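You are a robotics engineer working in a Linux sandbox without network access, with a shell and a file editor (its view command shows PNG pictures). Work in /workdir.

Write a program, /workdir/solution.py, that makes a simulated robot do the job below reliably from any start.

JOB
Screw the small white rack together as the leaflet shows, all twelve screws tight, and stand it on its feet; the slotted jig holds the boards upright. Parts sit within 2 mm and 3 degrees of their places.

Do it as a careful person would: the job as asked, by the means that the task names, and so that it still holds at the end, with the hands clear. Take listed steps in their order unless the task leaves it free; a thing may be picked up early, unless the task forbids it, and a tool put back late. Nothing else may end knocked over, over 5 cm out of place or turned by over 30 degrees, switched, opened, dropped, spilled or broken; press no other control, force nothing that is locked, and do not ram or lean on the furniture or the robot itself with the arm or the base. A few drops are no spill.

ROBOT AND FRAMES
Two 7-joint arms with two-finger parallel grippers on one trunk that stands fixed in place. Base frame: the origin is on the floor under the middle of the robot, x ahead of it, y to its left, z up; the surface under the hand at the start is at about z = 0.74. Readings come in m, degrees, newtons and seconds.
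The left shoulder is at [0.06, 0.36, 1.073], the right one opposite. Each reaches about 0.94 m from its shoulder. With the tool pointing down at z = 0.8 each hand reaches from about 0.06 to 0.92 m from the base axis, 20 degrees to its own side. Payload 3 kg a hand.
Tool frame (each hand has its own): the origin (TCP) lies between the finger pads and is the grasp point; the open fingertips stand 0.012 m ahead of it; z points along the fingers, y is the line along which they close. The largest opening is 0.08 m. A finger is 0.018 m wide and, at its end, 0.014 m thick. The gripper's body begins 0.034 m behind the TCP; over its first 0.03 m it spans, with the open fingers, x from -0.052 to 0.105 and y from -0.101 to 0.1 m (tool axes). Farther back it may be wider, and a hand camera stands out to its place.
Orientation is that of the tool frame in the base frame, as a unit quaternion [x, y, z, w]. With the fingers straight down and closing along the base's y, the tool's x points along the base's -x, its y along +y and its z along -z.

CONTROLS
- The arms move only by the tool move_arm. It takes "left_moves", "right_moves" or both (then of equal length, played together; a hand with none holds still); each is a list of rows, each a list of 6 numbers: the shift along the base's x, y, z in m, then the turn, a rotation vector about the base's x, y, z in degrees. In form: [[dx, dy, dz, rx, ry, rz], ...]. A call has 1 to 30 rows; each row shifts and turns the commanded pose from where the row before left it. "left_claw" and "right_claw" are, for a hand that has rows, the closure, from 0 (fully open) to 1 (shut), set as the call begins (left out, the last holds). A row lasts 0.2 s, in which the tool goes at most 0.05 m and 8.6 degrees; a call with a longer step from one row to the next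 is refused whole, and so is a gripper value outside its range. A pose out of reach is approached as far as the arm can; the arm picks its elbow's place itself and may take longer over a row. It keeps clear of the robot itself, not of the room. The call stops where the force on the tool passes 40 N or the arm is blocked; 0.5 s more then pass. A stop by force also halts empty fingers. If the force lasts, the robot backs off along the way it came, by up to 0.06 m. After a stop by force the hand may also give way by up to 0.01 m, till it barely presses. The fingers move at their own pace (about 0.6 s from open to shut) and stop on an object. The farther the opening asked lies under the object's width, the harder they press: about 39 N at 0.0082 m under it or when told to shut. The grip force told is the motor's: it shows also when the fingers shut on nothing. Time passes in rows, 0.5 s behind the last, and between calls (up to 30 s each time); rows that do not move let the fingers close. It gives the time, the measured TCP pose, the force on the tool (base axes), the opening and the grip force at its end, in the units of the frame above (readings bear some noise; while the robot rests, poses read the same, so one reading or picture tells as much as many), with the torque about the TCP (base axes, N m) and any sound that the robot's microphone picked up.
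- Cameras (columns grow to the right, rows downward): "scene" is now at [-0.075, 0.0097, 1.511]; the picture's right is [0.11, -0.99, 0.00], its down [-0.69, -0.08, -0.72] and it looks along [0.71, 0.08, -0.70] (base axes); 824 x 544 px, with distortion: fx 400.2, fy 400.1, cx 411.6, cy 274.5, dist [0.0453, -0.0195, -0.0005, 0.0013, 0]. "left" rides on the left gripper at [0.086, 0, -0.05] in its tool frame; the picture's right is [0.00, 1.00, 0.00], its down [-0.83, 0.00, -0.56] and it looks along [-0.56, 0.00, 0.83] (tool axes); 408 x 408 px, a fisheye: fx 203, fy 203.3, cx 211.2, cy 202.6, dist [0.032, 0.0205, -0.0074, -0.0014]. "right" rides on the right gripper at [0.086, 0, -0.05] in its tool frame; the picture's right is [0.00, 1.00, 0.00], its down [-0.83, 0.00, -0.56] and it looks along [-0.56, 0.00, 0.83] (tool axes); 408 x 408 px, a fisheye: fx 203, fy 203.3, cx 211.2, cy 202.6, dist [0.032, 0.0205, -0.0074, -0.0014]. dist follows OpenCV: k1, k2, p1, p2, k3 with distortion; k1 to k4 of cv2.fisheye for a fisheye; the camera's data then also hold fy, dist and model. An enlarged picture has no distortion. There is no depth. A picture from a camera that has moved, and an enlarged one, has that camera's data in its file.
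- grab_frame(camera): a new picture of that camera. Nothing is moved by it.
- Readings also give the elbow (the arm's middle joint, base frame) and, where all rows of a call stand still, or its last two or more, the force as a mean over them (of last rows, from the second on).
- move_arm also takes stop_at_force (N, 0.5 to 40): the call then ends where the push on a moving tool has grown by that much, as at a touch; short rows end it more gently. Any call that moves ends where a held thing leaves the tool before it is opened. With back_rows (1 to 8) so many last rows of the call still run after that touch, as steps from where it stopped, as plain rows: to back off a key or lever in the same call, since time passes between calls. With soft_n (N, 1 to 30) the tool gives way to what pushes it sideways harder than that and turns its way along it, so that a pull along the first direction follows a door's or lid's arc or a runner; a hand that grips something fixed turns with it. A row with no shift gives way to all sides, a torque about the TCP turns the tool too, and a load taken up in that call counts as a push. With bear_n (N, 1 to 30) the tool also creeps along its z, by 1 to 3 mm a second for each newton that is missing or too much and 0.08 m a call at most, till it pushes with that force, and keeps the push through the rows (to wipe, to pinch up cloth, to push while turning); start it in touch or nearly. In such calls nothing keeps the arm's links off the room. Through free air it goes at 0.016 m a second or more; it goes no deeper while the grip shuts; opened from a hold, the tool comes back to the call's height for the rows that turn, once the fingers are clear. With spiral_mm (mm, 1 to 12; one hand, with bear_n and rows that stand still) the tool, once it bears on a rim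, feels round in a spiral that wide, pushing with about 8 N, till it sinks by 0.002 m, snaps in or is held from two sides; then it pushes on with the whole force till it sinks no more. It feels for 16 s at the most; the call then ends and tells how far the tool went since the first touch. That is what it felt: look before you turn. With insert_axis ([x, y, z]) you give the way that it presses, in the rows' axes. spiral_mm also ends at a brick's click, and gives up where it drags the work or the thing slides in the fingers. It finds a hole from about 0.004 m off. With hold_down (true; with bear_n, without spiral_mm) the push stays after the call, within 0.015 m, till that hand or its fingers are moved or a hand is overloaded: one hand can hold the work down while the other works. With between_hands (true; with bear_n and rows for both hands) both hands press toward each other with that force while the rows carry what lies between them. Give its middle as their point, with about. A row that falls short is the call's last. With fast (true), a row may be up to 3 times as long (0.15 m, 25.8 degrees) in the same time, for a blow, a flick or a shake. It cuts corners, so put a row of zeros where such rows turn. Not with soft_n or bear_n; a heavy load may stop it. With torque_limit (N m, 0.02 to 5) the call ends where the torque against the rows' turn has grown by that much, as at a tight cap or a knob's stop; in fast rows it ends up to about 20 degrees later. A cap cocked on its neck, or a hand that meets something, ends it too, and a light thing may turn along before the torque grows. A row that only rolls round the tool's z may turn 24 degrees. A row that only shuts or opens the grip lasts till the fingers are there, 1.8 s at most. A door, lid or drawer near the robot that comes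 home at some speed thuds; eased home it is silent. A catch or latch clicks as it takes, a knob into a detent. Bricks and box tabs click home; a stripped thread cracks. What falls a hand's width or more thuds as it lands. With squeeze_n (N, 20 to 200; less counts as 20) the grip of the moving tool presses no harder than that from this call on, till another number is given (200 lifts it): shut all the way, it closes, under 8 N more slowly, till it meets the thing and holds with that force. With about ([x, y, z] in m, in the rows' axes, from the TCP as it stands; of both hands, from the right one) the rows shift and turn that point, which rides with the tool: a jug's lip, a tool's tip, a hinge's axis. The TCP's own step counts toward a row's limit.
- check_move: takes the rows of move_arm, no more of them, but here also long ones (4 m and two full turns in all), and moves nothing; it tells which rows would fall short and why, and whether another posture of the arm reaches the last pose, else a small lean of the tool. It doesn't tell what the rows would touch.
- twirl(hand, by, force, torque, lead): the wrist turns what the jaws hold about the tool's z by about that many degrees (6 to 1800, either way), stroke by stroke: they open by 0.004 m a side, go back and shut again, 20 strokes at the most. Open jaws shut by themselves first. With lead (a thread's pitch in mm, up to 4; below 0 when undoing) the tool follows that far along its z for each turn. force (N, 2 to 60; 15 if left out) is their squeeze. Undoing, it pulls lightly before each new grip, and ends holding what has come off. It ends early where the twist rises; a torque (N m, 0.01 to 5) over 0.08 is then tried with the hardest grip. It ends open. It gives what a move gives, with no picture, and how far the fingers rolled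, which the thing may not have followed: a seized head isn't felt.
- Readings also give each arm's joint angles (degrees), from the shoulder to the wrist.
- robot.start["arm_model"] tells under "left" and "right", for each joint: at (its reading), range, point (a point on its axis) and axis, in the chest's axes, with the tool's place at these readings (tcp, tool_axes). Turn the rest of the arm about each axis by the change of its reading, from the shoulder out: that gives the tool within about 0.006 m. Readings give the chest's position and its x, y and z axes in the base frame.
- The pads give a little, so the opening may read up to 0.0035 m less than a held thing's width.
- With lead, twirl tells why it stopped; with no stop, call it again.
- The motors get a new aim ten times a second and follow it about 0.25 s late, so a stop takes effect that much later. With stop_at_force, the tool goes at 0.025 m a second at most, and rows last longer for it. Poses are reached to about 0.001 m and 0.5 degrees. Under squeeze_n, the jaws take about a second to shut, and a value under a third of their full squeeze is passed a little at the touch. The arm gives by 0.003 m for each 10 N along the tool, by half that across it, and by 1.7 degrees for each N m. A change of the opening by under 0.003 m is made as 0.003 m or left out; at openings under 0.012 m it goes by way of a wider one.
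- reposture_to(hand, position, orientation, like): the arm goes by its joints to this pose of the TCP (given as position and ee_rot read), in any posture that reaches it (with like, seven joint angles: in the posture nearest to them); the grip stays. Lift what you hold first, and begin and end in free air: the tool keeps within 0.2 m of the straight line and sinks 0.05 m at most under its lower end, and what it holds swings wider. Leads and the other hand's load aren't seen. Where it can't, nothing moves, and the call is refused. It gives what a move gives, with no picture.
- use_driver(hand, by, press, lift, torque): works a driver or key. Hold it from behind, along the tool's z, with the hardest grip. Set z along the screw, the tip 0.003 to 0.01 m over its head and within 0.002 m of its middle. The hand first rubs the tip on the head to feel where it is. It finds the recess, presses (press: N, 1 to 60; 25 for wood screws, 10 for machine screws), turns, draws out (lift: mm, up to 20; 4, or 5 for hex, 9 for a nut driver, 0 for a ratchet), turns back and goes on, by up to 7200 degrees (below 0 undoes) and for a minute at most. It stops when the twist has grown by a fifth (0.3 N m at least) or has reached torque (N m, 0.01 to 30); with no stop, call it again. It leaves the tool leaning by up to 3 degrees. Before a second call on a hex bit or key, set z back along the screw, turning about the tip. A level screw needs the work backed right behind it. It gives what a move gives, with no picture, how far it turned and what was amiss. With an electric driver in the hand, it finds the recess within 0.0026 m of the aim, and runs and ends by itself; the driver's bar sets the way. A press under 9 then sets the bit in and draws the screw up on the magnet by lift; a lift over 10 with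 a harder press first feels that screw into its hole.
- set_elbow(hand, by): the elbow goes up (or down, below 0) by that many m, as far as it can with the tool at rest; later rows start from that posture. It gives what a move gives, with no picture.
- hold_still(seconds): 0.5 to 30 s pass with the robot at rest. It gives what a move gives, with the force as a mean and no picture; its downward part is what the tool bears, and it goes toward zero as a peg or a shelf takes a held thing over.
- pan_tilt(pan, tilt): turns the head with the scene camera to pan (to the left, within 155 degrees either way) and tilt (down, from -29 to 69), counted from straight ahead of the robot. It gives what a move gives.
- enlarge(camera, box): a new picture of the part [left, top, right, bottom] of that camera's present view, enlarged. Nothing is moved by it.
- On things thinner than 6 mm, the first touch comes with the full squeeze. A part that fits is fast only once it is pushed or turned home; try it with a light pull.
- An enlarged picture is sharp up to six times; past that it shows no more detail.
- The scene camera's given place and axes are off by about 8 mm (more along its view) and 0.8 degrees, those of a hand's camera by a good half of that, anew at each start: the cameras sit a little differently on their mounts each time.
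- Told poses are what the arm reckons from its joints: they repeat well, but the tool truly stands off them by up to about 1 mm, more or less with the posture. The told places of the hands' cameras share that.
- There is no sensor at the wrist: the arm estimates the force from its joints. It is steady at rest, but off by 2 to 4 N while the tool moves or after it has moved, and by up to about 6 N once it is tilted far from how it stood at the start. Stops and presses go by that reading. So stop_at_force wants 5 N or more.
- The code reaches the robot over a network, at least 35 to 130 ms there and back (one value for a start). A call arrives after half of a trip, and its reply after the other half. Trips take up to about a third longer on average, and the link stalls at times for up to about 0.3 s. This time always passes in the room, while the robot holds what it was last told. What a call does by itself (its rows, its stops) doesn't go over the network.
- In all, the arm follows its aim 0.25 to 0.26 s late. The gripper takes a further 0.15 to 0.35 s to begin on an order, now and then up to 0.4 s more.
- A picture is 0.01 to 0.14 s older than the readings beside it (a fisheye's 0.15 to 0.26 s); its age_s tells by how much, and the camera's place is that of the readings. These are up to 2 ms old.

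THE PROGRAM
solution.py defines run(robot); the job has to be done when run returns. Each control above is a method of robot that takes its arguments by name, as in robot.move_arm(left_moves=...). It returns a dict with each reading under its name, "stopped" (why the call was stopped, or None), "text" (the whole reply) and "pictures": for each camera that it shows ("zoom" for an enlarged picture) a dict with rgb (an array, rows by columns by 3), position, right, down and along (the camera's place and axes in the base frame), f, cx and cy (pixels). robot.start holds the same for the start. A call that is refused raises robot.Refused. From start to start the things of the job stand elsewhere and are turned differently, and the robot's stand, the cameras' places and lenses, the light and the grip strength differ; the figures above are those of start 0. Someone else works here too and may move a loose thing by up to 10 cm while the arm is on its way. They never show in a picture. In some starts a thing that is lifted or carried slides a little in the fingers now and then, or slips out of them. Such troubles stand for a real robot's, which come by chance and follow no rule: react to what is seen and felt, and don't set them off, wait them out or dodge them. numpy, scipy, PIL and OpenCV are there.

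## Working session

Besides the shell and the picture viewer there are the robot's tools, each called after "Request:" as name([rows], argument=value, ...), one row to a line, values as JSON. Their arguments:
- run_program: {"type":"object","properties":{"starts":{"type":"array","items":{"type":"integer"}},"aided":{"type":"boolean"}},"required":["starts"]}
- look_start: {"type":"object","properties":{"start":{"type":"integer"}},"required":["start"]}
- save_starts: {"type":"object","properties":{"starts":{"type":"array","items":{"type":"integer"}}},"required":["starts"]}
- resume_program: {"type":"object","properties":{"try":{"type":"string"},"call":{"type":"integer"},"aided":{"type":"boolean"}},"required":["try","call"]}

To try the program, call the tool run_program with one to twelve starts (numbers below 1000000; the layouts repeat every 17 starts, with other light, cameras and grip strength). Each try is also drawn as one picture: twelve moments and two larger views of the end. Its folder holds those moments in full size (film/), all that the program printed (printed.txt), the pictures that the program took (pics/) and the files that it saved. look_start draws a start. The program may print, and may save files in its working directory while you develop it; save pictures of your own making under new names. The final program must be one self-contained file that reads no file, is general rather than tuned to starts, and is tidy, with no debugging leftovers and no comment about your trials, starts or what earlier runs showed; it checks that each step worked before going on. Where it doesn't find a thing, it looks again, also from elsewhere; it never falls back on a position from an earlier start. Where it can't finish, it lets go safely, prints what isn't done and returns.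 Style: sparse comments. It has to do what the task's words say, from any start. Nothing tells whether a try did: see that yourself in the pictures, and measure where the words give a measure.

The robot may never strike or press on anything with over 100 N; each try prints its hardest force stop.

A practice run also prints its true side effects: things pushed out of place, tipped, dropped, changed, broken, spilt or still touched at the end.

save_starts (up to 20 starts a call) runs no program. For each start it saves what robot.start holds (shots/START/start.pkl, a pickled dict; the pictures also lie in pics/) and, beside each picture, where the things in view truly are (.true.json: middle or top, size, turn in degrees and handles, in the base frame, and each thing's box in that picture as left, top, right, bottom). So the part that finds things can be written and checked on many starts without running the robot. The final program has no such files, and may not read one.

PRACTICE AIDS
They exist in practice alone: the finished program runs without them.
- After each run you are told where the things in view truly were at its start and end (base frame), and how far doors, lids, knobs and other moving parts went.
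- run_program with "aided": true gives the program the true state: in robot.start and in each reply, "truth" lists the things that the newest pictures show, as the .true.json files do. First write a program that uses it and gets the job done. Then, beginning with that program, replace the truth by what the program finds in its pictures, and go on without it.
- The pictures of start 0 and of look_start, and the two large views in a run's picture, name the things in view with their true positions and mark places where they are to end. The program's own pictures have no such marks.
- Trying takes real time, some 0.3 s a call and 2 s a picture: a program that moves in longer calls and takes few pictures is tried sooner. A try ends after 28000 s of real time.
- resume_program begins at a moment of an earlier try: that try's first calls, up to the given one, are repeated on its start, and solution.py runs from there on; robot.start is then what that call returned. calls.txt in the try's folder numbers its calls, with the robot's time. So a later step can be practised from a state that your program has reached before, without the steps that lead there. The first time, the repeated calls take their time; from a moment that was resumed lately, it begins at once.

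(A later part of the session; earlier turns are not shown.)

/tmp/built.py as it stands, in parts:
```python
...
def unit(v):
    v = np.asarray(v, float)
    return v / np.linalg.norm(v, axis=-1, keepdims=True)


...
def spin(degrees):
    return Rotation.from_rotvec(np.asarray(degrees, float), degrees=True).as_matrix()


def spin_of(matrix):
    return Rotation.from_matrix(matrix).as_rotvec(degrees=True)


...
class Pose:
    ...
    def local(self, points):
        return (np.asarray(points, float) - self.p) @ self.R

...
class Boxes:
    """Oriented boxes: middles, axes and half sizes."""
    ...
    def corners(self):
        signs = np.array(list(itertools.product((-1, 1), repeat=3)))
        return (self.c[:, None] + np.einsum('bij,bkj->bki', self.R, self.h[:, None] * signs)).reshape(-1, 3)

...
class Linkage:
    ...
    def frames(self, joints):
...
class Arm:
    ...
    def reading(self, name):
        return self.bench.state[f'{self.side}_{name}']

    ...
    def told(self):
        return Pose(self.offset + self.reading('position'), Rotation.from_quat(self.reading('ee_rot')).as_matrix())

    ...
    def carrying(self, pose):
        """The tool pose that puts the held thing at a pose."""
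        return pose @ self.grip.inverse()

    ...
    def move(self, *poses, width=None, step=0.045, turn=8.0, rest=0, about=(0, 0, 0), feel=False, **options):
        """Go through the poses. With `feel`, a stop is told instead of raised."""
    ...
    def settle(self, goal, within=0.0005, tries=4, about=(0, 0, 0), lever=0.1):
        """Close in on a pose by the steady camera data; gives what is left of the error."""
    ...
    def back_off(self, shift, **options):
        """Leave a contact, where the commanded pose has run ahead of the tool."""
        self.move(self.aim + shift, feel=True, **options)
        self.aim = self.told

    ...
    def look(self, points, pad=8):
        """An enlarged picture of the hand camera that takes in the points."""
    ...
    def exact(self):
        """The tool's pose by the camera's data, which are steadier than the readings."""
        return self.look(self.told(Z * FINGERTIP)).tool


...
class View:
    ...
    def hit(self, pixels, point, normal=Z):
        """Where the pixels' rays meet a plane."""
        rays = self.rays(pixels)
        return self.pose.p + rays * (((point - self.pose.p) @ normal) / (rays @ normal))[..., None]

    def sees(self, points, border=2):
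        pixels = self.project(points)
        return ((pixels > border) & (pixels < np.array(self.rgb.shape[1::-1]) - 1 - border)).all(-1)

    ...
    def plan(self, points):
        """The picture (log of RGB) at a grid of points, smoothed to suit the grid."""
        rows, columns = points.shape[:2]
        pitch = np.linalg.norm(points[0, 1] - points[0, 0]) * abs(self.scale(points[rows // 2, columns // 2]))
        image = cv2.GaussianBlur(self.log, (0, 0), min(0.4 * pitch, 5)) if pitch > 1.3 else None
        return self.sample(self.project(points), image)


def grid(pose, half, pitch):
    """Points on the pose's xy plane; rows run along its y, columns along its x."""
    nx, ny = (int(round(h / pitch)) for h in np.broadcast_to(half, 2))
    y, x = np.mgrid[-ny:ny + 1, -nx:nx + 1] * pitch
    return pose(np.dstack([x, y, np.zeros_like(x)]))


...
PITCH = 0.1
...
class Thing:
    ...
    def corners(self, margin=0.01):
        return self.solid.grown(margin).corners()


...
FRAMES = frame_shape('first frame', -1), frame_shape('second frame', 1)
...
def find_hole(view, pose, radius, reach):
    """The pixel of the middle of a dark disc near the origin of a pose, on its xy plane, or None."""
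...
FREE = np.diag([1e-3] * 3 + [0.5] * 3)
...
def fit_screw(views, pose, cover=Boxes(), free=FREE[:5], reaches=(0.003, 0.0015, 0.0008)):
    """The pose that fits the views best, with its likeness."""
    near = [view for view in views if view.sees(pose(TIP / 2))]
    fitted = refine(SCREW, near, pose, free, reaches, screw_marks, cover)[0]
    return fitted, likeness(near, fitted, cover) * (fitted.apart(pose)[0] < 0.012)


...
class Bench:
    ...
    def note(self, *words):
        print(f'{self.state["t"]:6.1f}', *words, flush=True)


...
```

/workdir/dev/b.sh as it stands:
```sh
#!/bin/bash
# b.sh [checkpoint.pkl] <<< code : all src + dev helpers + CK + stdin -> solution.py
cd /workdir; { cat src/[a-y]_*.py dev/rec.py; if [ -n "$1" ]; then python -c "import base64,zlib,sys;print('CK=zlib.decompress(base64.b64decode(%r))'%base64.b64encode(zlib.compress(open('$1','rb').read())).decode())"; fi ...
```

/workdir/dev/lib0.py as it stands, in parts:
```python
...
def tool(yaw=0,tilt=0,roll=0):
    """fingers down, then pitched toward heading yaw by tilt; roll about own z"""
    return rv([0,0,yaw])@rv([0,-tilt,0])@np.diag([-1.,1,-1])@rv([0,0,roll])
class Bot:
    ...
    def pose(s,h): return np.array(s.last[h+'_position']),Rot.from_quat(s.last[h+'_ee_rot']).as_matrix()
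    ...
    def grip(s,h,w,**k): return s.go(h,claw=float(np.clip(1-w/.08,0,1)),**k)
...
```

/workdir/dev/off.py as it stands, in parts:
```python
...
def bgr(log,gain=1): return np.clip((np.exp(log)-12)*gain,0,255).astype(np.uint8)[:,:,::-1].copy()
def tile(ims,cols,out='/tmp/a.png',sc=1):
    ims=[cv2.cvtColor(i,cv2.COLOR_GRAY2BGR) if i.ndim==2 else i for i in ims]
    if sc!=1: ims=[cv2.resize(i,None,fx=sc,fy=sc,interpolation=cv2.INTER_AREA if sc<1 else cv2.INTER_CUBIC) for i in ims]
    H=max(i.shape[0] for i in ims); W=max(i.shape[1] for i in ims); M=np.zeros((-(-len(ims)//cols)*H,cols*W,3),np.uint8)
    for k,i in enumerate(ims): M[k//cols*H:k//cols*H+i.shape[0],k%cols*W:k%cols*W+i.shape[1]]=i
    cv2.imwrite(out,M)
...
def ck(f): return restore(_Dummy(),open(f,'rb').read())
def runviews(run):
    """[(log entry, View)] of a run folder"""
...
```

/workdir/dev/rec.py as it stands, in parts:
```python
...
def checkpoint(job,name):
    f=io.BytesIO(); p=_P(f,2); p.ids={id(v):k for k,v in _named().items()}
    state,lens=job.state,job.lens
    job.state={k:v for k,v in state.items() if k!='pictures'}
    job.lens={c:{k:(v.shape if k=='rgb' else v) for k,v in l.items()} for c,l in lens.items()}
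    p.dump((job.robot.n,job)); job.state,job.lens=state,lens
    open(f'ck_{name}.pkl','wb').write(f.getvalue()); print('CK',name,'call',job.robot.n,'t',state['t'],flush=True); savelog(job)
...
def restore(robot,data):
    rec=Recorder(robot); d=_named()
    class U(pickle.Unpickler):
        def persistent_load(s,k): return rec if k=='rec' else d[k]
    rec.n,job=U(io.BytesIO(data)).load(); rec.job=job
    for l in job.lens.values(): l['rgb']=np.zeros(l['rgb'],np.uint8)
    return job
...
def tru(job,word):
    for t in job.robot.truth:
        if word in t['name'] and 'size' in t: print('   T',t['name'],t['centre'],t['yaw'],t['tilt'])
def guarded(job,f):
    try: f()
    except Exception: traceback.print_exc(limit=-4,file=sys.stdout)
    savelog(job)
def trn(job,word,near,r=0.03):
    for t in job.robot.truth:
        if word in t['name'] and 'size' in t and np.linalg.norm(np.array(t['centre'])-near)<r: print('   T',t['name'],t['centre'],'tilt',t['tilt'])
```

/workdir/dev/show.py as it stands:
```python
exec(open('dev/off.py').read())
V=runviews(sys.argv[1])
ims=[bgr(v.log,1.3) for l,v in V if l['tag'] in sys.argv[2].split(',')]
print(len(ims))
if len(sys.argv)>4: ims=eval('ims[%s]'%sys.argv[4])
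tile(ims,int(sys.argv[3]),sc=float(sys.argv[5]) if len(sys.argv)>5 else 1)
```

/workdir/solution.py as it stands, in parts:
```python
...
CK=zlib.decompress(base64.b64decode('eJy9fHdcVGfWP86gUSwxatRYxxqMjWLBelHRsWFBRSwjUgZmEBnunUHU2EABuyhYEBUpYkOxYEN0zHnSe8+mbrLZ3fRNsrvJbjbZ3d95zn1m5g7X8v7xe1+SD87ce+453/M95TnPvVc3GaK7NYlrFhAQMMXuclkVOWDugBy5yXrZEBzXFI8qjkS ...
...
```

View /tmp/a.png

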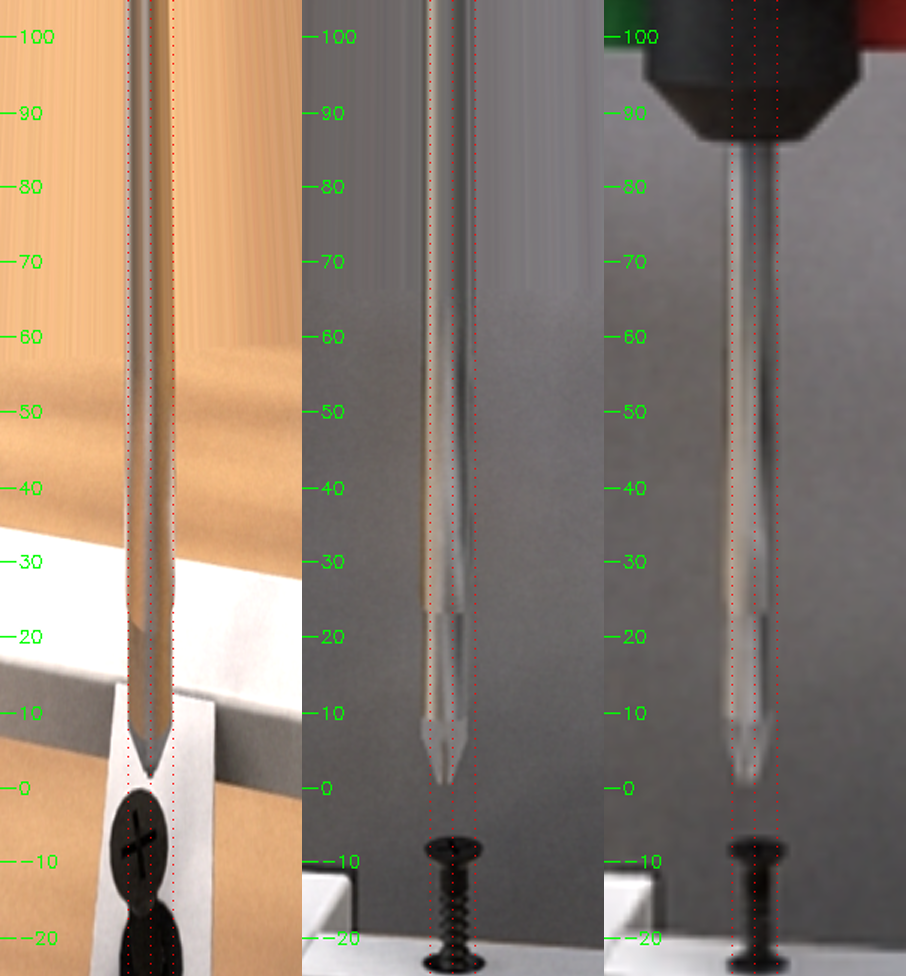

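```bash
cd /workdir; dev/b.sh runs/026_start18/ck_bit.pkl <<'EOF'
def run(robot):
    j=restore(robot,CK); j.__class__=Driller; L,R=j.left,j.right
    def go():
        j.robot.tag='drive'
        f=j.frames[0]; h=f.pose([-PITCH,-0.028,0])
        P=h+Boxes([(-.01,.01),(-.01,.01),(-.005,.04)]).corners()
        v=[R.look(P),L.look(P)]; v[1].pose=v[1].pose+np.array([-.0005,-.0004,.0008])
        s,sc=fit_screw(v,Pose(h+Z*0.016),f.solid+j.shelves.solid,FREE[[0,1,2]])
        print(sc,(s.p-h)*1e3,spin_of(s.R))
        up=R.carrying(Pose(s.p+Z*0.002,spin(Z*10)))
        print(R.settle(up,0.0004,3,about=R.grip.p,lever=0.02))
        R.look(P); L.look(P)
        for k in range(5):
            r=R.move(rest=8,bear_n=16,insert_axis=[0,0,-1],feel=True)
            j.note(r,(R.told(R.grip.p)-h)*1e3,R.force,R.reading('wrist_torque'),[x for x in j.state['text'].split('\n') if 'sound' in x or 'mic' in x]); trn(j,'black',h); tru(j,'ladder')
            L.look(P)
        print(j.state['text'][:900])
        R.back_off(Z*0.03); R.look(P); trn(j,'black',h)
        checkpoint(j,'driven')
    guarded(j,go)
EOF
```

```text
(no output)
```

Request:
resume_program(try="026_start18", call=296, aided=true)

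```text
start 18: the program ran to its end; ended at 349 s after 21 calls; force stops 0; side effects: dr power is still touched; picture: runs/027_start18/film.png
truly, at the start (base frame, m): small ladder frame middle [0.645, 0.0, 0.747], turned -90.0 degrees; small shelf board middle [0.75, 0.464, 0.795], turned -4.0 degrees; small shelf board middle [0.746, 0.415, 0.795], turned -4.0 degrees; small shelf board middle [0.743, 0.365, 0.795], turned -4.0 degrees; small ladder frame middle [0.735, 0.258, 0.765], turned -4.0 degrees; black screw middle [0.646, -0.18, 0.743], turned 124.0 degrees; slotted jig middle [0.787, 0.015, 0.76], turned -91.0 degrees; shelf board insert middle [0.741, 0.34, 0.755], turned -94.0 degrees; screw holder middle [0.73, -0.3, 0.775], turned -90.0 degrees; cross screwdriver middle [0.824, -0.345, 0.843], turned -90.0 degrees; electric cross screwdriver middle [0.822, -0.256, 0.901], turned -90.0 degrees; way bar (green end pushed in: it drives in; red: o middle [0.817, -0.256, 0.85], slid to 0.005 (shut -0.005, open 0.005); electric cross screwdriver shaft middle [0.823, -0.255, 0.797], turned to -0.1 degrees (shut 0.0, open 360.0)
truly, at the end (base frame, m): small ladder frame middle [0.621, 0.037, 0.925], turned 89.0 degrees; small shelf board middle [0.623, 0.115, 0.833], turned -88.0 degrees; small shelf board middle [0.625, 0.015, 0.833], turned 91.0 degrees; small shelf board middle [0.626, -0.085, 0.833], turned 91.0 degrees; small ladder frame middle [0.735, 0.258, 0.765], turned -4.0 degrees; black screw middle [0.646, -0.18, 0.743], turned 124.0 degrees; black screw middle [0.73, -0.198, 0.746], turned 117.0 degrees; black screw middle [0.74, -0.305, 0.751], turned -110.0 degrees; black screw middle [0.757, -0.199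, 0.743], turned 30.0 degrees; black screw middle [0.773, -0.368, 0.751], turned 7.0 degrees; black screw middle [0.786, -0.195, 0.743], turned -68.0 degrees; black screw middle [0.697, -0.19, 0.743], turned -104.0 degrees; black screw middle [0.766, -0.416, 0.743], turned 179.0 degrees; black screw middle [0.65, -0.083, 0.954], turned 48.0 degrees; black screw middle [0.746, -0.278, 0.751], turned -20.0 degrees; black screw middle [0.73, -0.414, 0.743], turned 14.0 degrees
truly, parts that move: way bar (green end pushed in: it drives in; red: o slides from -5 (shut) to 5 (open) mm: 5 at the start, 5 to 5 on the way, 5 at the end; electric cross screwdriver shaft turns from 0 (shut) to 360 (open) degrees: -0.1 at the start, -0.1 to -0.1 on the way, -0.1 at the end
0.6339848020247051 [-0.5809  1.9885 16.0363] [0. 0. 0.]
0.00033360829155154354
 338.8 None [-0.4703  2.8428 11.2086] [ 0.5  0.8 14.1] [0.09, 0.38, -0.02] []
   T black screw [0.651, -0.082, 0.933] tilt 8
   T small ladder frame [0.622, 0.037, 0.925] 90.0 0
   T small ladder frame [0.735, 0.258, 0.765] -4.0 0
 341.2 None [-0.931   2.8477 11.2045] [ 0.8  1.1 11.8] [0.06, 0.49, 0.02] []
   T black screw [0.65, -0.082, 0.933] tilt 8
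   T small ladder frame [0.622, 0.037, 0.925] 90.0 0
   T small ladder frame [0.735, 0.258, 0.765] -4.0 0
 343.4 None [-1.5651  3.1242 11.2044] [ 0.5  1.1 10.2] [0.04, 0.37, 0.05] []
   T black screw [0.649, -0.082, 0.933] tilt 8
   T small ladder frame [0.622, 0.038, 0.925] 90.0 0
   T small ladder frame [0.735, 0.258, 0.765] -4.0 0
 345.7 None [-1.5415  2.8651 11.1044] [ 0.   1.5 13.4] [0.04, 0.43, 0.08] []
   T black screw [0.649, -0.082, 0.933] tilt 8
   T small ladder frame [0.622, 0.038, 0.925] 89.0 0
   T small ladder frame [0.735, 0.258, 0.765] -4.0 0
 348.0 None [-0.6791  2.9156 11.1079] [ 0.7  0.6 15.2] [0.15, 0.31, 0.09] []
   T black screw [0.648, -0.082, 0.933] tilt 9
   T small ladder frame [0.621, 0.037, 0.925] 89.0 0
   T small ladder frame [0.735, 0.258, 0.765] -4.0 0
t: 348.0
left_position: [0.6015, 0.2066, 1.0842]
left_ee_rot: [0.611, 0.733, -0.193, 0.228]
left_ft_force: [-0.9, 0.2, -0.6]
left_mean force: [-0.75, 0.17, -0.64]
left_wrist_torque: [-0.03, -0.16, 0.26]
left_grip_width: 0.0796
left_finger_force: 0.1
left_joint angles: [92.3, -17.9, -80.0, 125.8, 20.6, 46.1, -81.8]
left_elbow: [0.1449, 0.4399, 1.3778]
right_position: [0.6493, -0.081, 1.1416]
right_ee_rot: [-0.086, 0.95, 0.026, 0.301]
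right_ft_force: [0.7, 0.6, 15.2]
right_mean force: [0.8, 1.19, 13.17]
right_wrist_torque: [0.15, 0.31, 0.09]
right_grip_width: 0.0421
right_finger_force: 31.9
right_joint angles: [-4.3, 2.0, 30.4, 118.0, -21.6, 27.9, 31.7]
right_elbow: [0.1448, -0.3249, 1.386]
right joints allow a turn about the tool's z of: [80.0, -240.0]
chest position: [-0.0003, -0.0001, 1.0731]
chest axes: [[1.0, 0.0, 0.0003], [0.0, 1.0, 0.0], [-0.0003, 0.0, 1.0]]
head pan, tilt: [0.0, 44
   T black screw [0.65, -0.083, 0.954] tilt 0
CK driven call 317 t 348.8
```

```bash
cd /workdir; python dev/show.py runs/027_start18 drive 4 2: 0.75
```

```text
13
```

View /tmp/a.png

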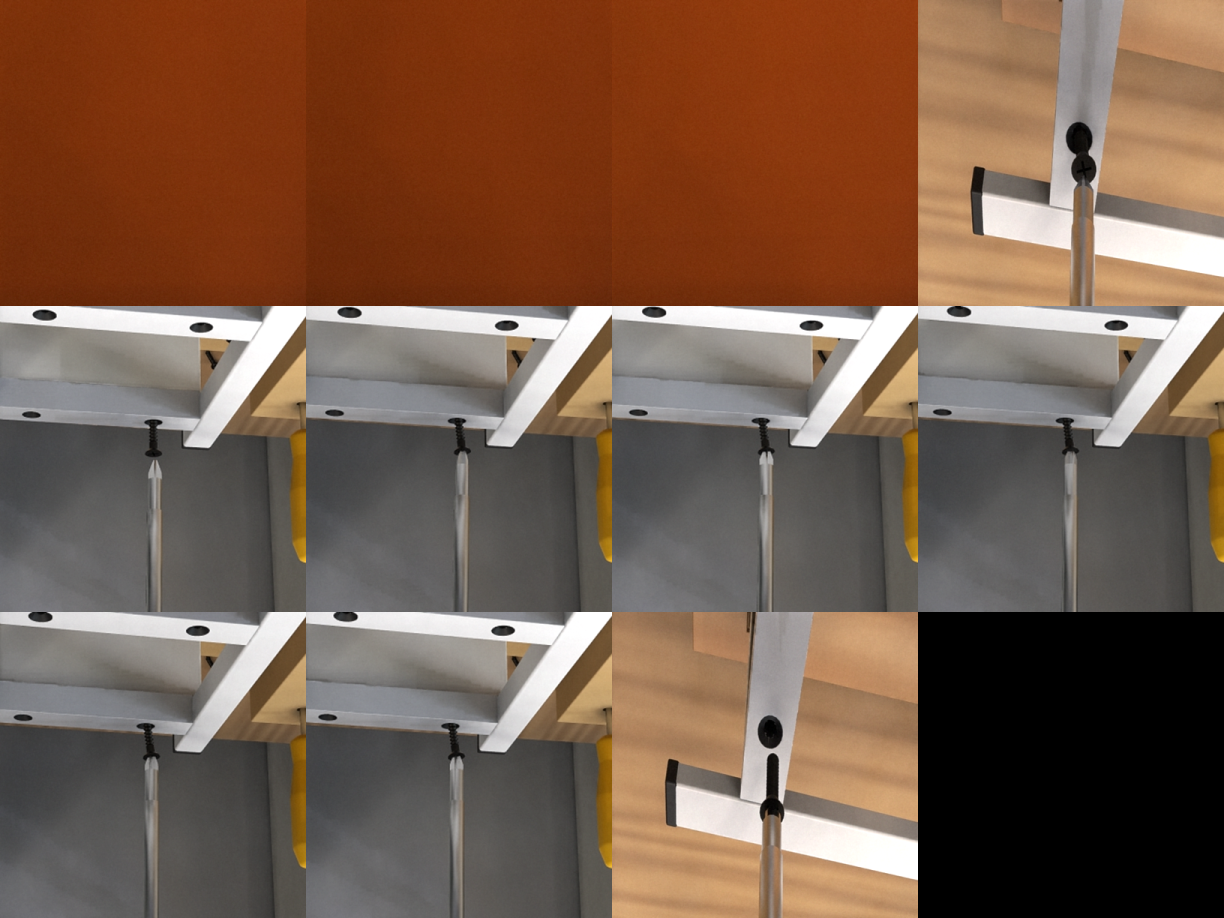

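```bash
cd /workdir; dev/b.sh runs/026_start18/ck_bit.pkl <<'EOF'
def run(robot):
    j=restore(robot,CK); j.__class__=Driller; L,R=j.left,j.right
    def go():
        j.robot.tag='drive'
        f=j.frames[0]; h=f.pose([-PITCH,-0.028,0])
        P=h+Boxes([(-.01,.01),(-.01,.01),(-.005,.04)]).corners()
        at=lambda p:R.carrying(Pose(p,spin(Z*10)))
        head=h+np.array([-.0006,.002,.016])
        print(R.settle(at(head+Z*0.002),0.0005,2,about=R.grip.p,lever=0.02))
        R.move(R.aim-Z*0.004,R.aim-Z*0.0065+(h-head)*[1,1,0],step=0.001,rest=1)
        j.note((R.exact()(R.grip.p)-h)*1e3,R.force); trn(j,'black',h)
        R.look(P); L.look(P)
        for k in range(5):
            r=R.move(rest=6,bear_n=20,insert_axis=[0,0,-1],feel=True)
            j.note(r,(R.told(R.grip.p)-h)*1e3,R.force,R.reading('wrist_torque'),[x for x in j.state['text'].split('\n') if 'sound' in x or 'mic' in x]); trn(j,'black',h); trn(j,'ladder',h,.2)
            L.look(P)
        print(j.state['text'][900:1500], list(j.state))
        R.back_off(Z*0.03); R.look(P); trn(j,'black',h)
        checkpoint(j,'driven')
    guarded(j,go)
EOF
```

```text
(no output)
```

Request:
resume_program(try="026_start18", call=296, aided=true)

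```text
start 18: the program ran to its end; ended at 349 s after 21 calls; force stops 0; side effects: dr power is still touched; picture: runs/028_start18/film.png
truly, at the start (base frame, m): small ladder frame middle [0.645, 0.0, 0.747], turned -90.0 degrees; small shelf board middle [0.75, 0.464, 0.795], turned -4.0 degrees; small shelf board middle [0.746, 0.415, 0.795], turned -4.0 degrees; small shelf board middle [0.743, 0.365, 0.795], turned -4.0 degrees; small ladder frame middle [0.735, 0.258, 0.765], turned -4.0 degrees; black screw middle [0.646, -0.18, 0.743], turned 124.0 degrees; slotted jig middle [0.787, 0.015, 0.76], turned -91.0 degrees; shelf board insert middle [0.741, 0.34, 0.755], turned -94.0 degrees; screw holder middle [0.73, -0.3, 0.775], turned -90.0 degrees; cross screwdriver middle [0.824, -0.345, 0.843], turned -90.0 degrees; electric cross screwdriver middle [0.822, -0.256, 0.901], turned -90.0 degrees; way bar (green end pushed in: it drives in; red: o middle [0.817, -0.256, 0.85], slid to 0.005 (shut -0.005, open 0.005); electric cross screwdriver shaft middle [0.823, -0.255, 0.797], turned to -0.1 degrees (shut 0.0, open 360.0)
truly, at the end (base frame, m): small ladder frame middle [0.622, 0.037, 0.925], turned 89.0 degrees; small shelf board middle [0.623, 0.115, 0.833], turned -88.0 degrees; small shelf board middle [0.625, 0.015, 0.833], turned 91.0 degrees; small shelf board middle [0.626, -0.085, 0.833], turned 91.0 degrees; small ladder frame middle [0.735, 0.258, 0.765], turned -4.0 degrees; black screw middle [0.646, -0.18, 0.743], turned 124.0 degrees; black screw middle [0.73, -0.198, 0.746], turned 117.0 degrees; black screw middle [0.74, -0.305, 0.751], turned -110.0 degrees; black screw middle [0.757, -0.199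, 0.743], turned 30.0 degrees; black screw middle [0.773, -0.368, 0.751], turned 7.0 degrees; black screw middle [0.786, -0.195, 0.743], turned -68.0 degrees; black screw middle [0.697, -0.19, 0.743], turned -104.0 degrees; black screw middle [0.766, -0.416, 0.743], turned 179.0 degrees; black screw middle [0.65, -0.084, 0.952], turned -29.0 degrees; black screw middle [0.746, -0.278, 0.751], turned -20.0 degrees; black screw middle [0.73, -0.414, 0.743], turned 14.0 degrees
truly, parts that move: way bar (green end pushed in: it drives in; red: o slides from -5 (shut) to 5 (open) mm: 5 at the start, 5 to 5 on the way, 5 at the end; electric cross screwdriver shaft turns from 0 (shut) to 360 (open) degrees: -0.1 at the start, -0.1 to -0.1 on the way, -0.1 at the end
0.0003619206025337834
 338.9 [-0.7574 -0.8546 11.9066] [ 2.9 -0.4 -1.3]
   T black screw [0.653, -0.084, 0.933] tilt 1
 340.9 None [ 1.5233  2.1696 11.4182] [ 1.1  1.7 17.1] [-0.08, 0.27, -0.02] []
   T black screw [0.653, -0.083, 0.933] tilt 9
   T small ladder frame [0.623, 0.036, 0.925] tilt 0
 342.8 None [ 0.962   1.6474 11.4116] [ 0.5  0.  19.4] [0.18, 0.06, 0.06] []
   T black screw [0.652, -0.083, 0.933] tilt 9
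   T small ladder frame [0.623, 0.036, 0.925] tilt 0
 344.7 None [ 0.808   2.0835 11.4104] [ 0.5  0.9 13.1] [0.08, 0.33, 0.0] []
   T black screw [0.651, -0.083, 0.933] tilt 9
   T small ladder frame [0.622, 0.036, 0.925] tilt 0
 346.5 None [ 0.8838  2.417  11.3141] [ 1.5  1.1 14.9] [0.12, 0.09, -0.14] []
   T black screw [0.651, -0.083, 0.933] tilt 9
   T small ladder frame [0.622, 0.036, 0.925] tilt 0
 348.4 None [ 0.4423  2.2066 11.2088] [-0.6  1.1 17.7] [0.11, 0.28, 0.03] []
   T black screw [0.65, -0.083, 0.933] tilt 9
   T small ladder frame [0.622, 0.037, 0.925] tilt 0
0, 44.9] ['stopped', 'text', 't', 'left_position', 'left_ee_rot', 'left_ft_force', 'left_mean force', 'left_wrist_torque', 'left_grip_width', 'left_finger_force', 'left_joint angles', 'left_elbow', 'right_position', 'right_ee_rot', 'right_ft_force', 'right_mean force', 'right_wrist_torque', 'right_grip_width', 'right_finger_force', 'right_joint angles', 'right_elbow', "right joints allow a turn about the tool's z of", 'chest position', 'chest axes', 'head pan, tilt', 'truth', 'pictures']
   T black screw [0.65, -0.084, 0.952] tilt 1
CK driven call 317 t 349.2
```

```bash
cd /workdir; dev/b.sh runs/026_start18/ck_bit.pkl <<'EOF'
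def run(robot):
    j=restore(robot,CK); j.__class__=Driller; L,R=j.left,j.right
    def go():
        j.robot.tag='drive'
        f=j.frames[0]; h=f.pose([-PITCH,-0.028,0])
        P=h+Boxes([(-.01,.01),(-.01,.01),(-.005,.04)]).corners()
        at=lambda p:R.carrying(Pose(p,spin(Z*10)))
        head=h+np.array([-.0006,.002,.016])
        print(R.settle(at(head+Z*0.002),0.0005,2,about=R.grip.p,lever=0.02))
        R.move(R.aim-Z*0.004,R.aim-Z*0.0065+(h-head)*[1,1,0],step=0.001,rest=1)
        R.move(R.aim+Z*0.003,step=0.001)
        print(R.settle(at(h+np.array([.0018,0,.014])),0.0004,3,about=R.grip.p,lever=0.02))
        R.move(R.aim-Z*0.003,step=0.001,rest=1)
        j.note((R.exact()(R.grip.p)-h)*1e3,R.force); trn(j,'black',h)
        R.look(P); L.look(P)
        for n in (8,11,12,14,20):
            r=R.move(rest=6,bear_n=n,insert_axis=[0,0,-1],feel=True)
            j.note(n,r,(R.told(R.grip.p)-h)*1e3,R.force,R.reading('wrist_torque'),[x for x in j.state['text'].split('\n') if 'sound' in x or 'mic' in x]); trn(j,'black',h); trn(j,'ladder',h,.2)
            L.look(P)
        R.back_off(Z*0.03); R.look(P); trn(j,'black',h)
        checkpoint(j,'driven')
    guarded(j,go)
EOF
```

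```text
(no output)
```

Request:
resume_program(try="026_start18", call=296, aided=true)

```text
start 18: the program ran to its end; ended at 356 s after 30 calls; force stops 0; side effects: dr power is still touched; picture: runs/029_start18/film.png
truly, at the start (base frame, m): small ladder frame middle [0.645, 0.0, 0.747], turned -90.0 degrees; small shelf board middle [0.75, 0.464, 0.795], turned -4.0 degrees; small shelf board middle [0.746, 0.415, 0.795], turned -4.0 degrees; small shelf board middle [0.743, 0.365, 0.795], turned -4.0 degrees; small ladder frame middle [0.735, 0.258, 0.765], turned -4.0 degrees; black screw middle [0.646, -0.18, 0.743], turned 124.0 degrees; slotted jig middle [0.787, 0.015, 0.76], turned -91.0 degrees; shelf board insert middle [0.741, 0.34, 0.755], turned -94.0 degrees; screw holder middle [0.73, -0.3, 0.775], turned -90.0 degrees; cross screwdriver middle [0.824, -0.345, 0.843], turned -90.0 degrees; electric cross screwdriver middle [0.822, -0.256, 0.901], turned -90.0 degrees; way bar (green end pushed in: it drives in; red: o middle [0.817, -0.256, 0.85], slid to 0.005 (shut -0.005, open 0.005); electric cross screwdriver shaft middle [0.823, -0.255, 0.797], turned to -0.1 degrees (shut 0.0, open 360.0)
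truly, at the end (base frame, m): small ladder frame middle [0.624, 0.035, 0.925], turned 91.0 degrees; small shelf board middle [0.623, 0.116, 0.833], turned -89.0 degrees; small shelf board middle [0.625, 0.015, 0.833], turned 93.0 degrees; small shelf board middle [0.626, -0.085, 0.833], turned 91.0 degrees; small ladder frame middle [0.735, 0.258, 0.765], turned -4.0 degrees; black screw middle [0.646, -0.18, 0.743], turned 124.0 degrees; black screw middle [0.73, -0.198, 0.746], turned 117.0 degrees; black screw middle [0.74, -0.305, 0.751], turned -110.0 degrees; black screw middle [0.757, -0.199, 0.743], turned 30.0 degrees; black screw middle [0.773, -0.368, 0.751], turned 7.0 degrees; black screw middle [0.786, -0.195, 0.743], turned -68.0 degrees; black screw middle [0.697, -0.19, 0.743], turned -104.0 degrees; black screw middle [0.766, -0.416, 0.743], turned 179.0 degrees; black screw middle [0.654, -0.084, 0.924], turned 174.0 degrees; black screw middle [0.746, -0.278, 0.751], turned -20.0 degrees; black screw middle [0.73, -0.414, 0.743], turned 14.0 degrees
truly, parts that move: way bar (green end pushed in: it drives in; red: o slides from -5 (shut) to 5 (open) mm: 5 at the start, 5 to 5 on the way, 5 at the end; electric cross screwdriver shaft turns from 0 (shut) to 360 (open) degrees: -0.1 at the start, -0.1 to -0.1 on the way, -0.1 at the end
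0.0003619206025337834
0.0006687945083807467
 345.3 [ 1.2512 -0.1981 11.7693] [1.8 0.1 0.6]
   T black screw [0.653, -0.084, 0.933] tilt 5
 347.4 8 None [ 2.7671  1.2968 11.6467] [1.9 0.6 5.3] [0.06, 0.16, -0.04] []
   T black screw [0.654, -0.084, 0.933] tilt 5
   T small ladder frame [0.624, 0.035, 0.925] tilt 0
 349.2 11 None [1.4823 0.2619 8.5436] [1.6 0.5 7.7] [-0.01, 0.46, 0.04] []
   T black screw [0.654, -0.084, 0.93] tilt 1
   T small ladder frame [0.624, 0.036, 0.925] tilt 0
 351.1 12 None [1.1823 0.2619 7.9436] [-0.3  0.5  7. ] [-0.06, 0.04, 0.12] []
   T black screw [0.654, -0.084, 0.929] tilt 0
   T small ladder frame [0.624, 0.036, 0.925] tilt 0
 352.9 14 None [ 1.1877 -0.0131  6.4447] [ 1.3  0.6 10.3] [0.02, 0.2, 0.05] []
   T black screw [0.654, -0.084, 0.927] tilt 0
   T small ladder frame [0.624, 0.036, 0.925] tilt 0
 354.8 20 None [1.4762 0.2289 3.2442] [ 0.8  0.7 13.6] [-0.05, 0.34, 0.15] []
   T black screw [0.654, -0.084, 0.924] tilt 0
   T small ladder frame [0.624, 0.036, 0.925] tilt 0
   T black screw [0.654, -0.084, 0.924] tilt 0
CK driven call 326 t 355.8
```

```bash
cd /workdir; grep -E "single|rel|settled|fit (boards|first)" runs/021_start18/printed.txt | tail -22 | cut -c1-230; cat > /tmp/t.py <<'EOF'
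exec(open('dev/off.py').read())
V=runviews('runs/021_start18')
j=ck('runs/021_start18/ck_boards.pkl'); S=j.shelves.pose; print(S.p,S.yaw)
ims=[]
for l,v in V:
    if l['n']<160 or l['cam']!='left': continue
    out=[]
    for h in FRAMES[0].holes:
        px=find_hole(v,S@Pose(h),0.0015,0.003)
        if px is not None: out.append((h[:2].tolist(),((S.local(v.hit(px,S.p))-h)*1e3).round(2)[:2].tolist()))
    if out: print(l['n'],l['tag'],(v.pose.p-S.p).round(3),out); ims.append(bgr(v.log))
tile(ims[:6],3)
EOF
python /tmp/t.py
```

```text
 127.5 settled 0.00028963886908952457 left -0.0006437615656680329
 155.4 settled 0.0008628883799740337 left 0.027825245973399415
 187.4 settled 0.0011445352454233807 left 0.026191611702565898
 204.9 fit boards True 384 0.57 [0.6233 0.016  0.9168] [ 0.    0.   90.73]
 204.9 single [array([-99.52,  -0.01,   0.21]), array([-0.28, -1.  ,  0.23]), array([100.2 ,  -0.11,  -0.39])] [np.float64(-0.9), np.float64(0.53), np.float64(0.1)] [np.float64(0.6), np.float64(0.48), np.float64(0.66)]
 207.1 fit first frame True 12 1.0 [0.7132 0.2598 0.7856] [ 0.02  0.21 -4.42]
 210.7 fit first frame True 12 1.0 [0.713  0.2599 0.786 ] [ 0.01  0.11 -4.44]
 225.9 fit first frame True 10 1.0 [0.6243 0.015  0.9509] [ 0.41  0.23 91.05]
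 225.9 fit boards True 153 0.76 [0.623  0.0155 0.9179] [ 0.    0.   90.93]
 231.8 settled 0.0011741443838603443
 231.8 fit first frame True 10 1.0 [0.6237 0.0155 0.9379] [ 0.5   0.11 91.04]
 231.8 fit boards True 129 0.69 [0.6231 0.0155 0.9182] [ 0.    0.   90.91]
 237.6 settled 0.0012597216155789581
 247.3 fit first frame True 12 1.0 [0.6227 0.0159 0.9315] [-0.15 -0.07 90.59]
 247.3 fit boards True 85 0.63 [0.6216 0.0198 0.9119] [ 0.    0.   88.94]
 247.3 rel [-3.8969 -1.203  19.6346] 1.6506359084287803
 249.5 fit first frame True 12 1.0 [0.6226 0.016  0.9314] [-0.15 -0.07 90.59]
 249.5 fit boards True 106 0.73 [0.6164 0.0182 0.9192] [ 0.    0.   93.27]
 249.5 rel [-2.5366 -6.0136 12.1842] -2.677350337283314
[0.6228 0.0158 0.9168] 91.08278094068497
164 shelves [-0.089 -0.029  0.177] [([-0.1, -0.028], [-0.11, 0.16]), ([-0.1, 0.028], [0.29, -0.19]), ([0.0, -0.028], [-0.04, -1.23]), ([0.0, 0.028], [0.3, -1.5]), ([0.1, -0.028], [0.22, -1.2]), ([0.1, 0.028], [0.54, -1.39])]
166 shelves [-0.063  0.067  0.177] [([0.0, -0.028], [-0.32, -1.05]), ([0.0, 0.028], [-0.27, -1.15]), ([0.1, -0.028], [0.02, -1.2]), ([0.1, 0.028], [0.15, -1.21])]
179 lay [0.089 0.004 0.065] [([-0.1, 0.028], [-2.41, 1.27])]
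180 lay [0.089 0.004 0.065] [([0.0, 0.028], [-2.5, 0.41])]
182 lay [0.089 0.004 0.065] [([-0.1, 0.028], [-2.05, 1.09])]
197 lay [0.088 0.005 0.052] [([-0.1, 0.028], [3.09, -3.8])]
213 lay [-0.09  -0.03   0.193] [([0.0, 0.028], [3.68, -2.53])]
215 lay [-0.09  -0.03   0.193] [([0.0, 0.028], [2.15, -3.45])]
221 lay [-0.062  0.068  0.193] [([0.0, 0.028], [-3.37, -2.34]), ([0.1, 0.028], [1.42, -1.74])]
226 lay [-0.062  0.068  0.193] [([0.0, 0.028], [-2.4, -1.88])]
```

View /tmp/a.png

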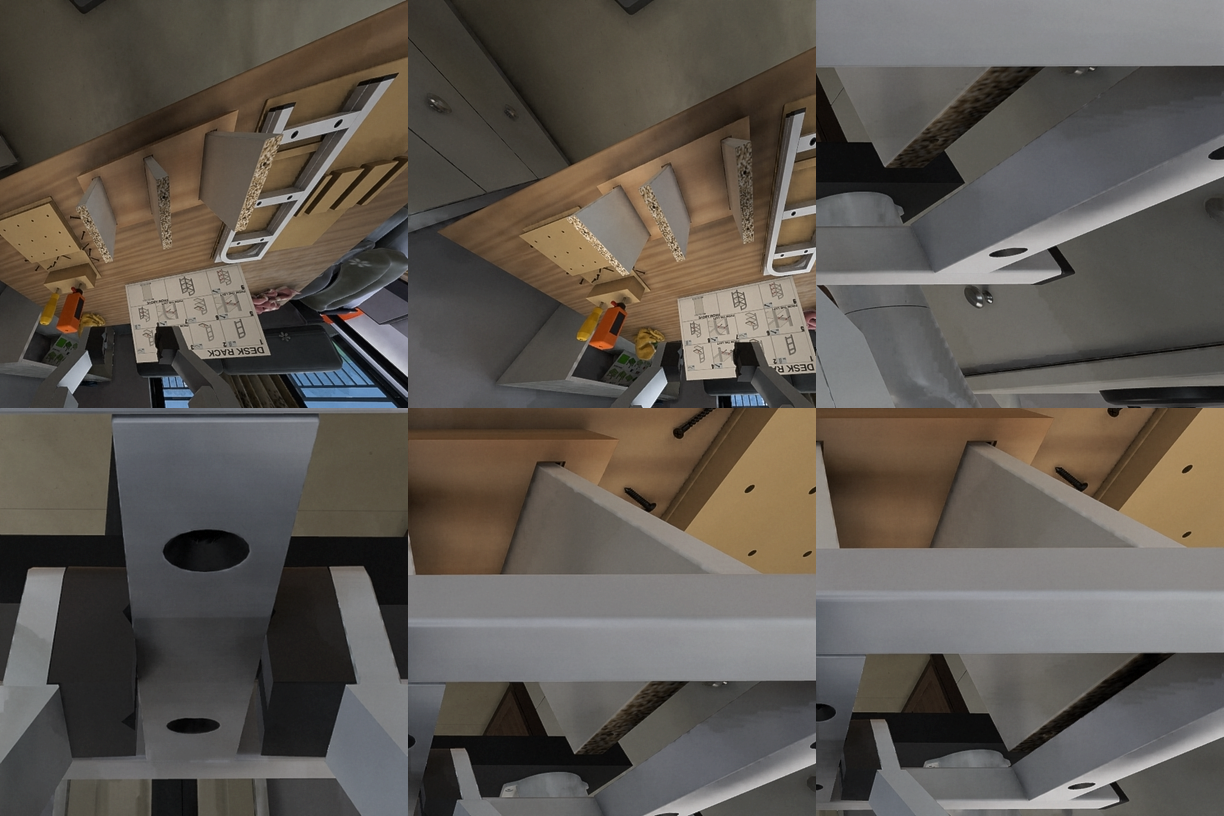

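```bash
cd /workdir; cat > /tmp/t.py <<'EOF'
exec(open('dev/off.py').read())
j=ck('runs/026_start18/ck_bit.pkl'); f=j.frames[0]; h=f.pose([-PITCH,-0.028,0])
ims=[]
for run in('027','028','029'):
    V=[(l,v) for l,v in runviews(f'runs/{run}_start18') if l['tag']=='drive' and v.sees(h)]
    row=[]
    for l,v in V:
        if l['cam']=='left': v.pose=v.pose+np.array([-.0005,-.0004,.0008])
        eye=unit((v.pose.p-h)*[1,1,0]); side=np.cross(Z,eye)
        g=grid(Pose(h+Z*0.01,np.c_[side,Z,eye]),(0.008,0.018),0.0001)
        im=bgr(v.plan(g),1.5)[::-1].copy()
        im[::4,80]=(0,0,255); im[::8,[70,90,60,100]]=(0,255,0); im[280,::4]=(0,0,255)
        cv2.putText(im,l['cam'][0]+str(l['n']),(2,12),0,.45,(0,255,255)); row.append(im)
    row=row[-8:]; ims+=row+[row[0]*0]*(8-len(row))
tile(ims,8)
EOF
python /tmp/t.py
```

```text
(no output)
```

View /tmp/a.png

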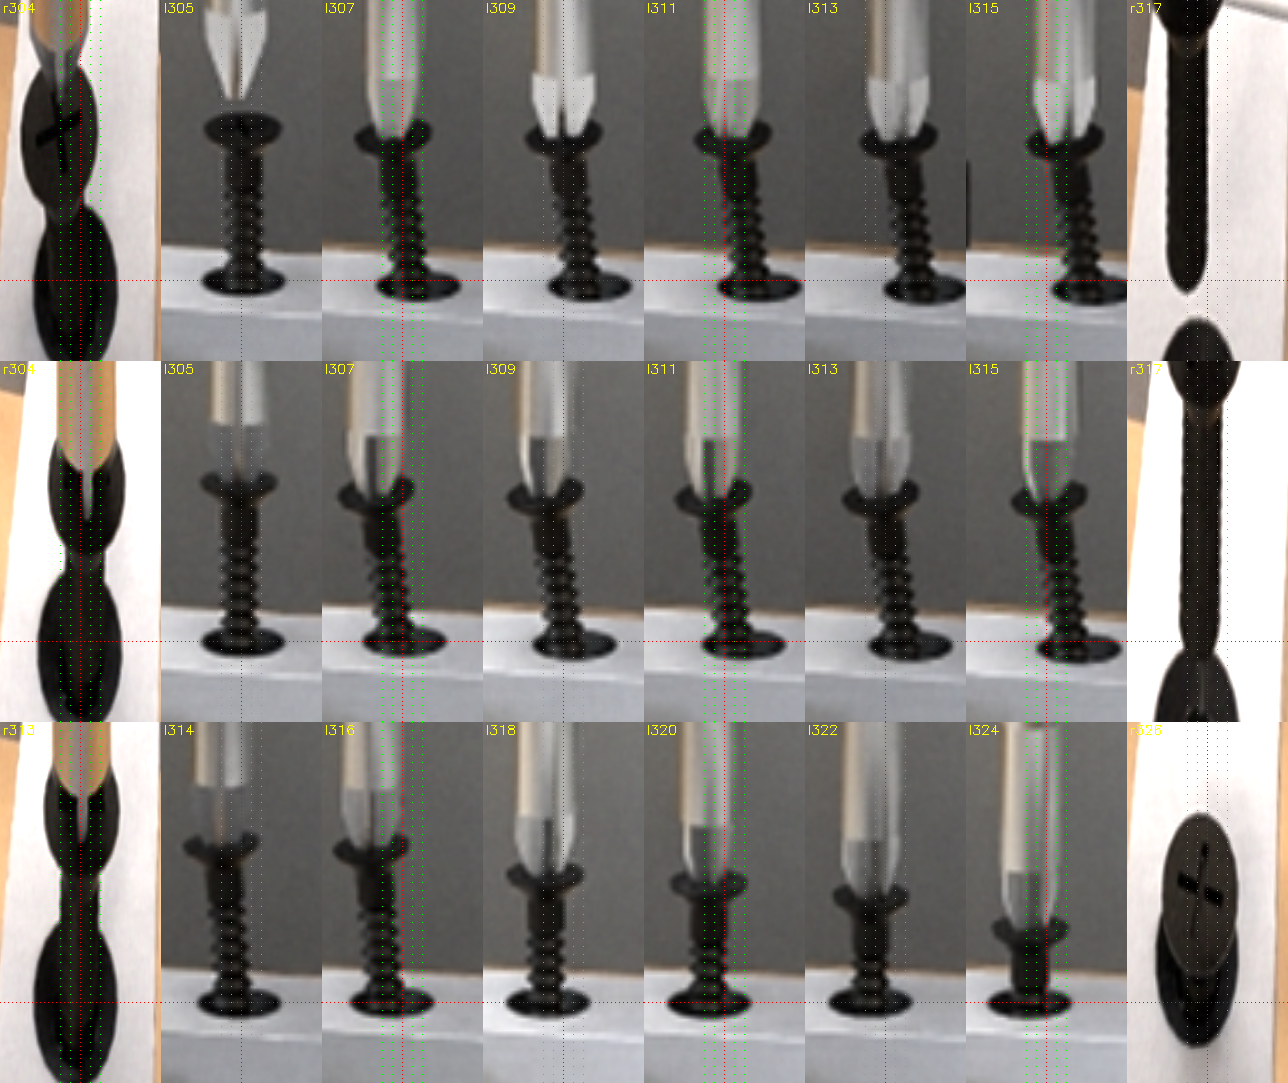

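```bash
cd /workdir; dev/b.sh runs/026_start18/ck_bit.pkl <<'EOF'
def run(robot):
    j=restore(robot,CK); j.__class__=Driller; L,R=j.left,j.right
    def go():
        j.robot.tag='x'
        f=j.frames[0]; h=f.pose([-PITCH,-0.028,0])
        P=h+Boxes([(-.01,.01),(-.01,.01),(-.005,.04)]).corners()
        at=lambda p:R.carrying(Pose(p,spin(Z*10)))
        head=h+np.array([-.0012,.002,.016])
        R.settle(at(head+Z*0.002),0.0005,2,about=R.grip.p,lever=0.02)
        R.move(R.aim-Z*0.004,R.aim-Z*0.0065+(h-head)*[1,1,0]-X*0.001,step=0.001,rest=1)
        R.move(R.aim+Z*0.003,step=0.001)
        for dx in (-2.6,-2.0,-1.4,-0.8,-0.2):
            j.robot.tag='x'
            e=R.settle(at(h+np.array([dx/1000,-0.0003,.0135])),0.0004,3,about=R.grip.p,lever=0.02)
            A=R.aim
            R.move(R.aim-Z*0.002,step=0.001,rest=1)
            j.robot.tag='drive'; L.look(P)
            R.move(rest=12,bear_n=12,insert_axis=[0,0,-1],feel=True)
            v=R.look(P); L.look(P); p=v.tool(R.grip.p)-h
            j.note(dx,round(e*1e3,2),p*1e3,R.force); trn(j,'black',h)
            if p[2]<0.0098: break
            R.back_off(Z*(0.0135-p[2]+0.003),step=0.002,rest=1); R.move(A)
        else: return
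        R.move(R.aim-Z*0.012,step=0.0008,bear_n=20,insert_axis=[0,0,-1],feel=True)
        for k in range(4):
            j.note((R.told(R.grip.p)-h)*1e3,R.force,R.reading('wrist_torque'),j.state['text'].split('head pan')[1][22:300]); trn(j,'black',h)
            r=R.move(rest=8,bear_n=25,insert_axis=[0,0,-1],feel=True)
        L.look(P); tru(j,'ladder'); tru(j,'board')
        R.back_off(Z*0.03); R.look(P); trn(j,'black',h)
        checkpoint(j,'driven')
    guarded(j,go)
EOF
```

```text
(no output)
```

Request:
resume_program(try="026_start18", call=296, aided=true)

```text
start 18: the program ran to its end; ended at 382 s after 53 calls; force stops 0; side effects: dr power is still touched; picture: runs/030_start18/film.png
truly, at the start (base frame, m): small ladder frame middle [0.645, 0.0, 0.747], turned -90.0 degrees; small shelf board middle [0.75, 0.464, 0.795], turned -4.0 degrees; small shelf board middle [0.746, 0.415, 0.795], turned -4.0 degrees; small shelf board middle [0.743, 0.365, 0.795], turned -4.0 degrees; small ladder frame middle [0.735, 0.258, 0.765], turned -4.0 degrees; black screw middle [0.646, -0.18, 0.743], turned 124.0 degrees; slotted jig middle [0.787, 0.015, 0.76], turned -91.0 degrees; shelf board insert middle [0.741, 0.34, 0.755], turned -94.0 degrees; screw holder middle [0.73, -0.3, 0.775], turned -90.0 degrees; cross screwdriver middle [0.824, -0.345, 0.843], turned -90.0 degrees; electric cross screwdriver middle [0.822, -0.256, 0.901], turned -90.0 degrees; way bar (green end pushed in: it drives in; red: o middle [0.817, -0.256, 0.85], slid to 0.005 (shut -0.005, open 0.005); electric cross screwdriver shaft middle [0.823, -0.255, 0.797], turned to -0.1 degrees (shut 0.0, open 360.0)
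truly, at the end (base frame, m): small ladder frame middle [0.623, 0.036, 0.925], turned 91.0 degrees; small shelf board middle [0.623, 0.116, 0.833], turned -95.0 degrees; small shelf board middle [0.625, 0.016, 0.833], turned -90.0 degrees; small shelf board middle [0.626, -0.084, 0.833], turned -61.0 degrees; small ladder frame middle [0.735, 0.258, 0.765], turned -4.0 degrees; black screw middle [0.646, -0.18, 0.743], turned 124.0 degrees; black screw middle [0.73, -0.198, 0.746], turned 117.0 degrees; black screw middle [0.74, -0.305, 0.751], turned -110.0 degrees; black screw middle [0.757, -0.199, 0.743], turned 30.0 degrees; black screw middle [0.773, -0.368, 0.751], turned 7.0 degrees; black screw middle [0.786, -0.195, 0.743], turned -68.0 degrees; black screw middle [0.697, -0.19, 0.743], turned -104.0 degrees; black screw middle [0.766, -0.416, 0.743], turned 179.0 degrees; black screw middle [0.654, -0.084, 0.917], turned 157.0 degrees; black screw middle [0.746, -0.278, 0.751], turned -20.0 degrees; black screw middle [0.73, -0.414, 0.743], turned 14.0 degrees
truly, parts that move: way bar (green end pushed in: it drives in; red: o slides from -5 (shut) to 5 (open) mm: 5 at the start, 5 to 5 on the way, 5 at the end; electric cross screwdriver shaft turns from 0 (shut) to 360 (open) degrees: -0.1 at the start, -0.1 to -0.1 on the way, -0.1 at the end
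 348.4 -2.6 0.49 [-1.4434  0.3049 11.6229] [2.2 0.2 8.7]
   T black screw [0.651, -0.085, 0.933] tilt 6
 359.0 -2.0 0.54 [ 0.4287 -0.514  11.6781] [ 2.6 -0.1  8. ]
   T black screw [0.652, -0.084, 0.933] tilt 6
 368.4 -1.4 0.33 [0.7973 0.1716 8.5596] [2.5 0.2 8.2]
   T black screw [0.654, -0.084, 0.929] tilt 0
 372.4 [ 1.5698 -0.1032  0.3809] [ 1.9 -1.  16.9] [-0.04, 0.15, 0.33] 
   T black screw [0.654, -0.084, 0.922] tilt 0
 374.6 [ 1.2256  0.0905 -3.8163] [ 1.8  1.  18.4] [-0.29, 0.12, 0.39] 
   T black screw [0.654, -0.084, 0.917] tilt 0
 376.7 [ 1.4735  0.0263 -4.2208] [ 0.3 -1.1 20.2] [-0.32, 0.12, 0.44] 
   T black screw [0.654, -0.084, 0.917] tilt 0
 378.9 [ 1.3485  0.2617 -4.2147] [ 1.4 -1.3 22.2] [-0.22, 0.24, 0.56] 
   T black screw [0.654, -0.084, 0.917] tilt 0
   T small ladder frame [0.624, 0.036, 0.925] 91.0 0
   T small ladder frame [0.735, 0.258, 0.765] -4.0 0
   T small shelf board [0.623, 0.116, 0.833] 145.0 90
   T small shelf board [0.625, 0.015, 0.833] 115.0 90
   T small shelf board [0.626, -0.084, 0.833] -155.0 90
   T black screw [0.654, -0.084, 0.917] tilt 0
CK driven call 349 t 382.0
```

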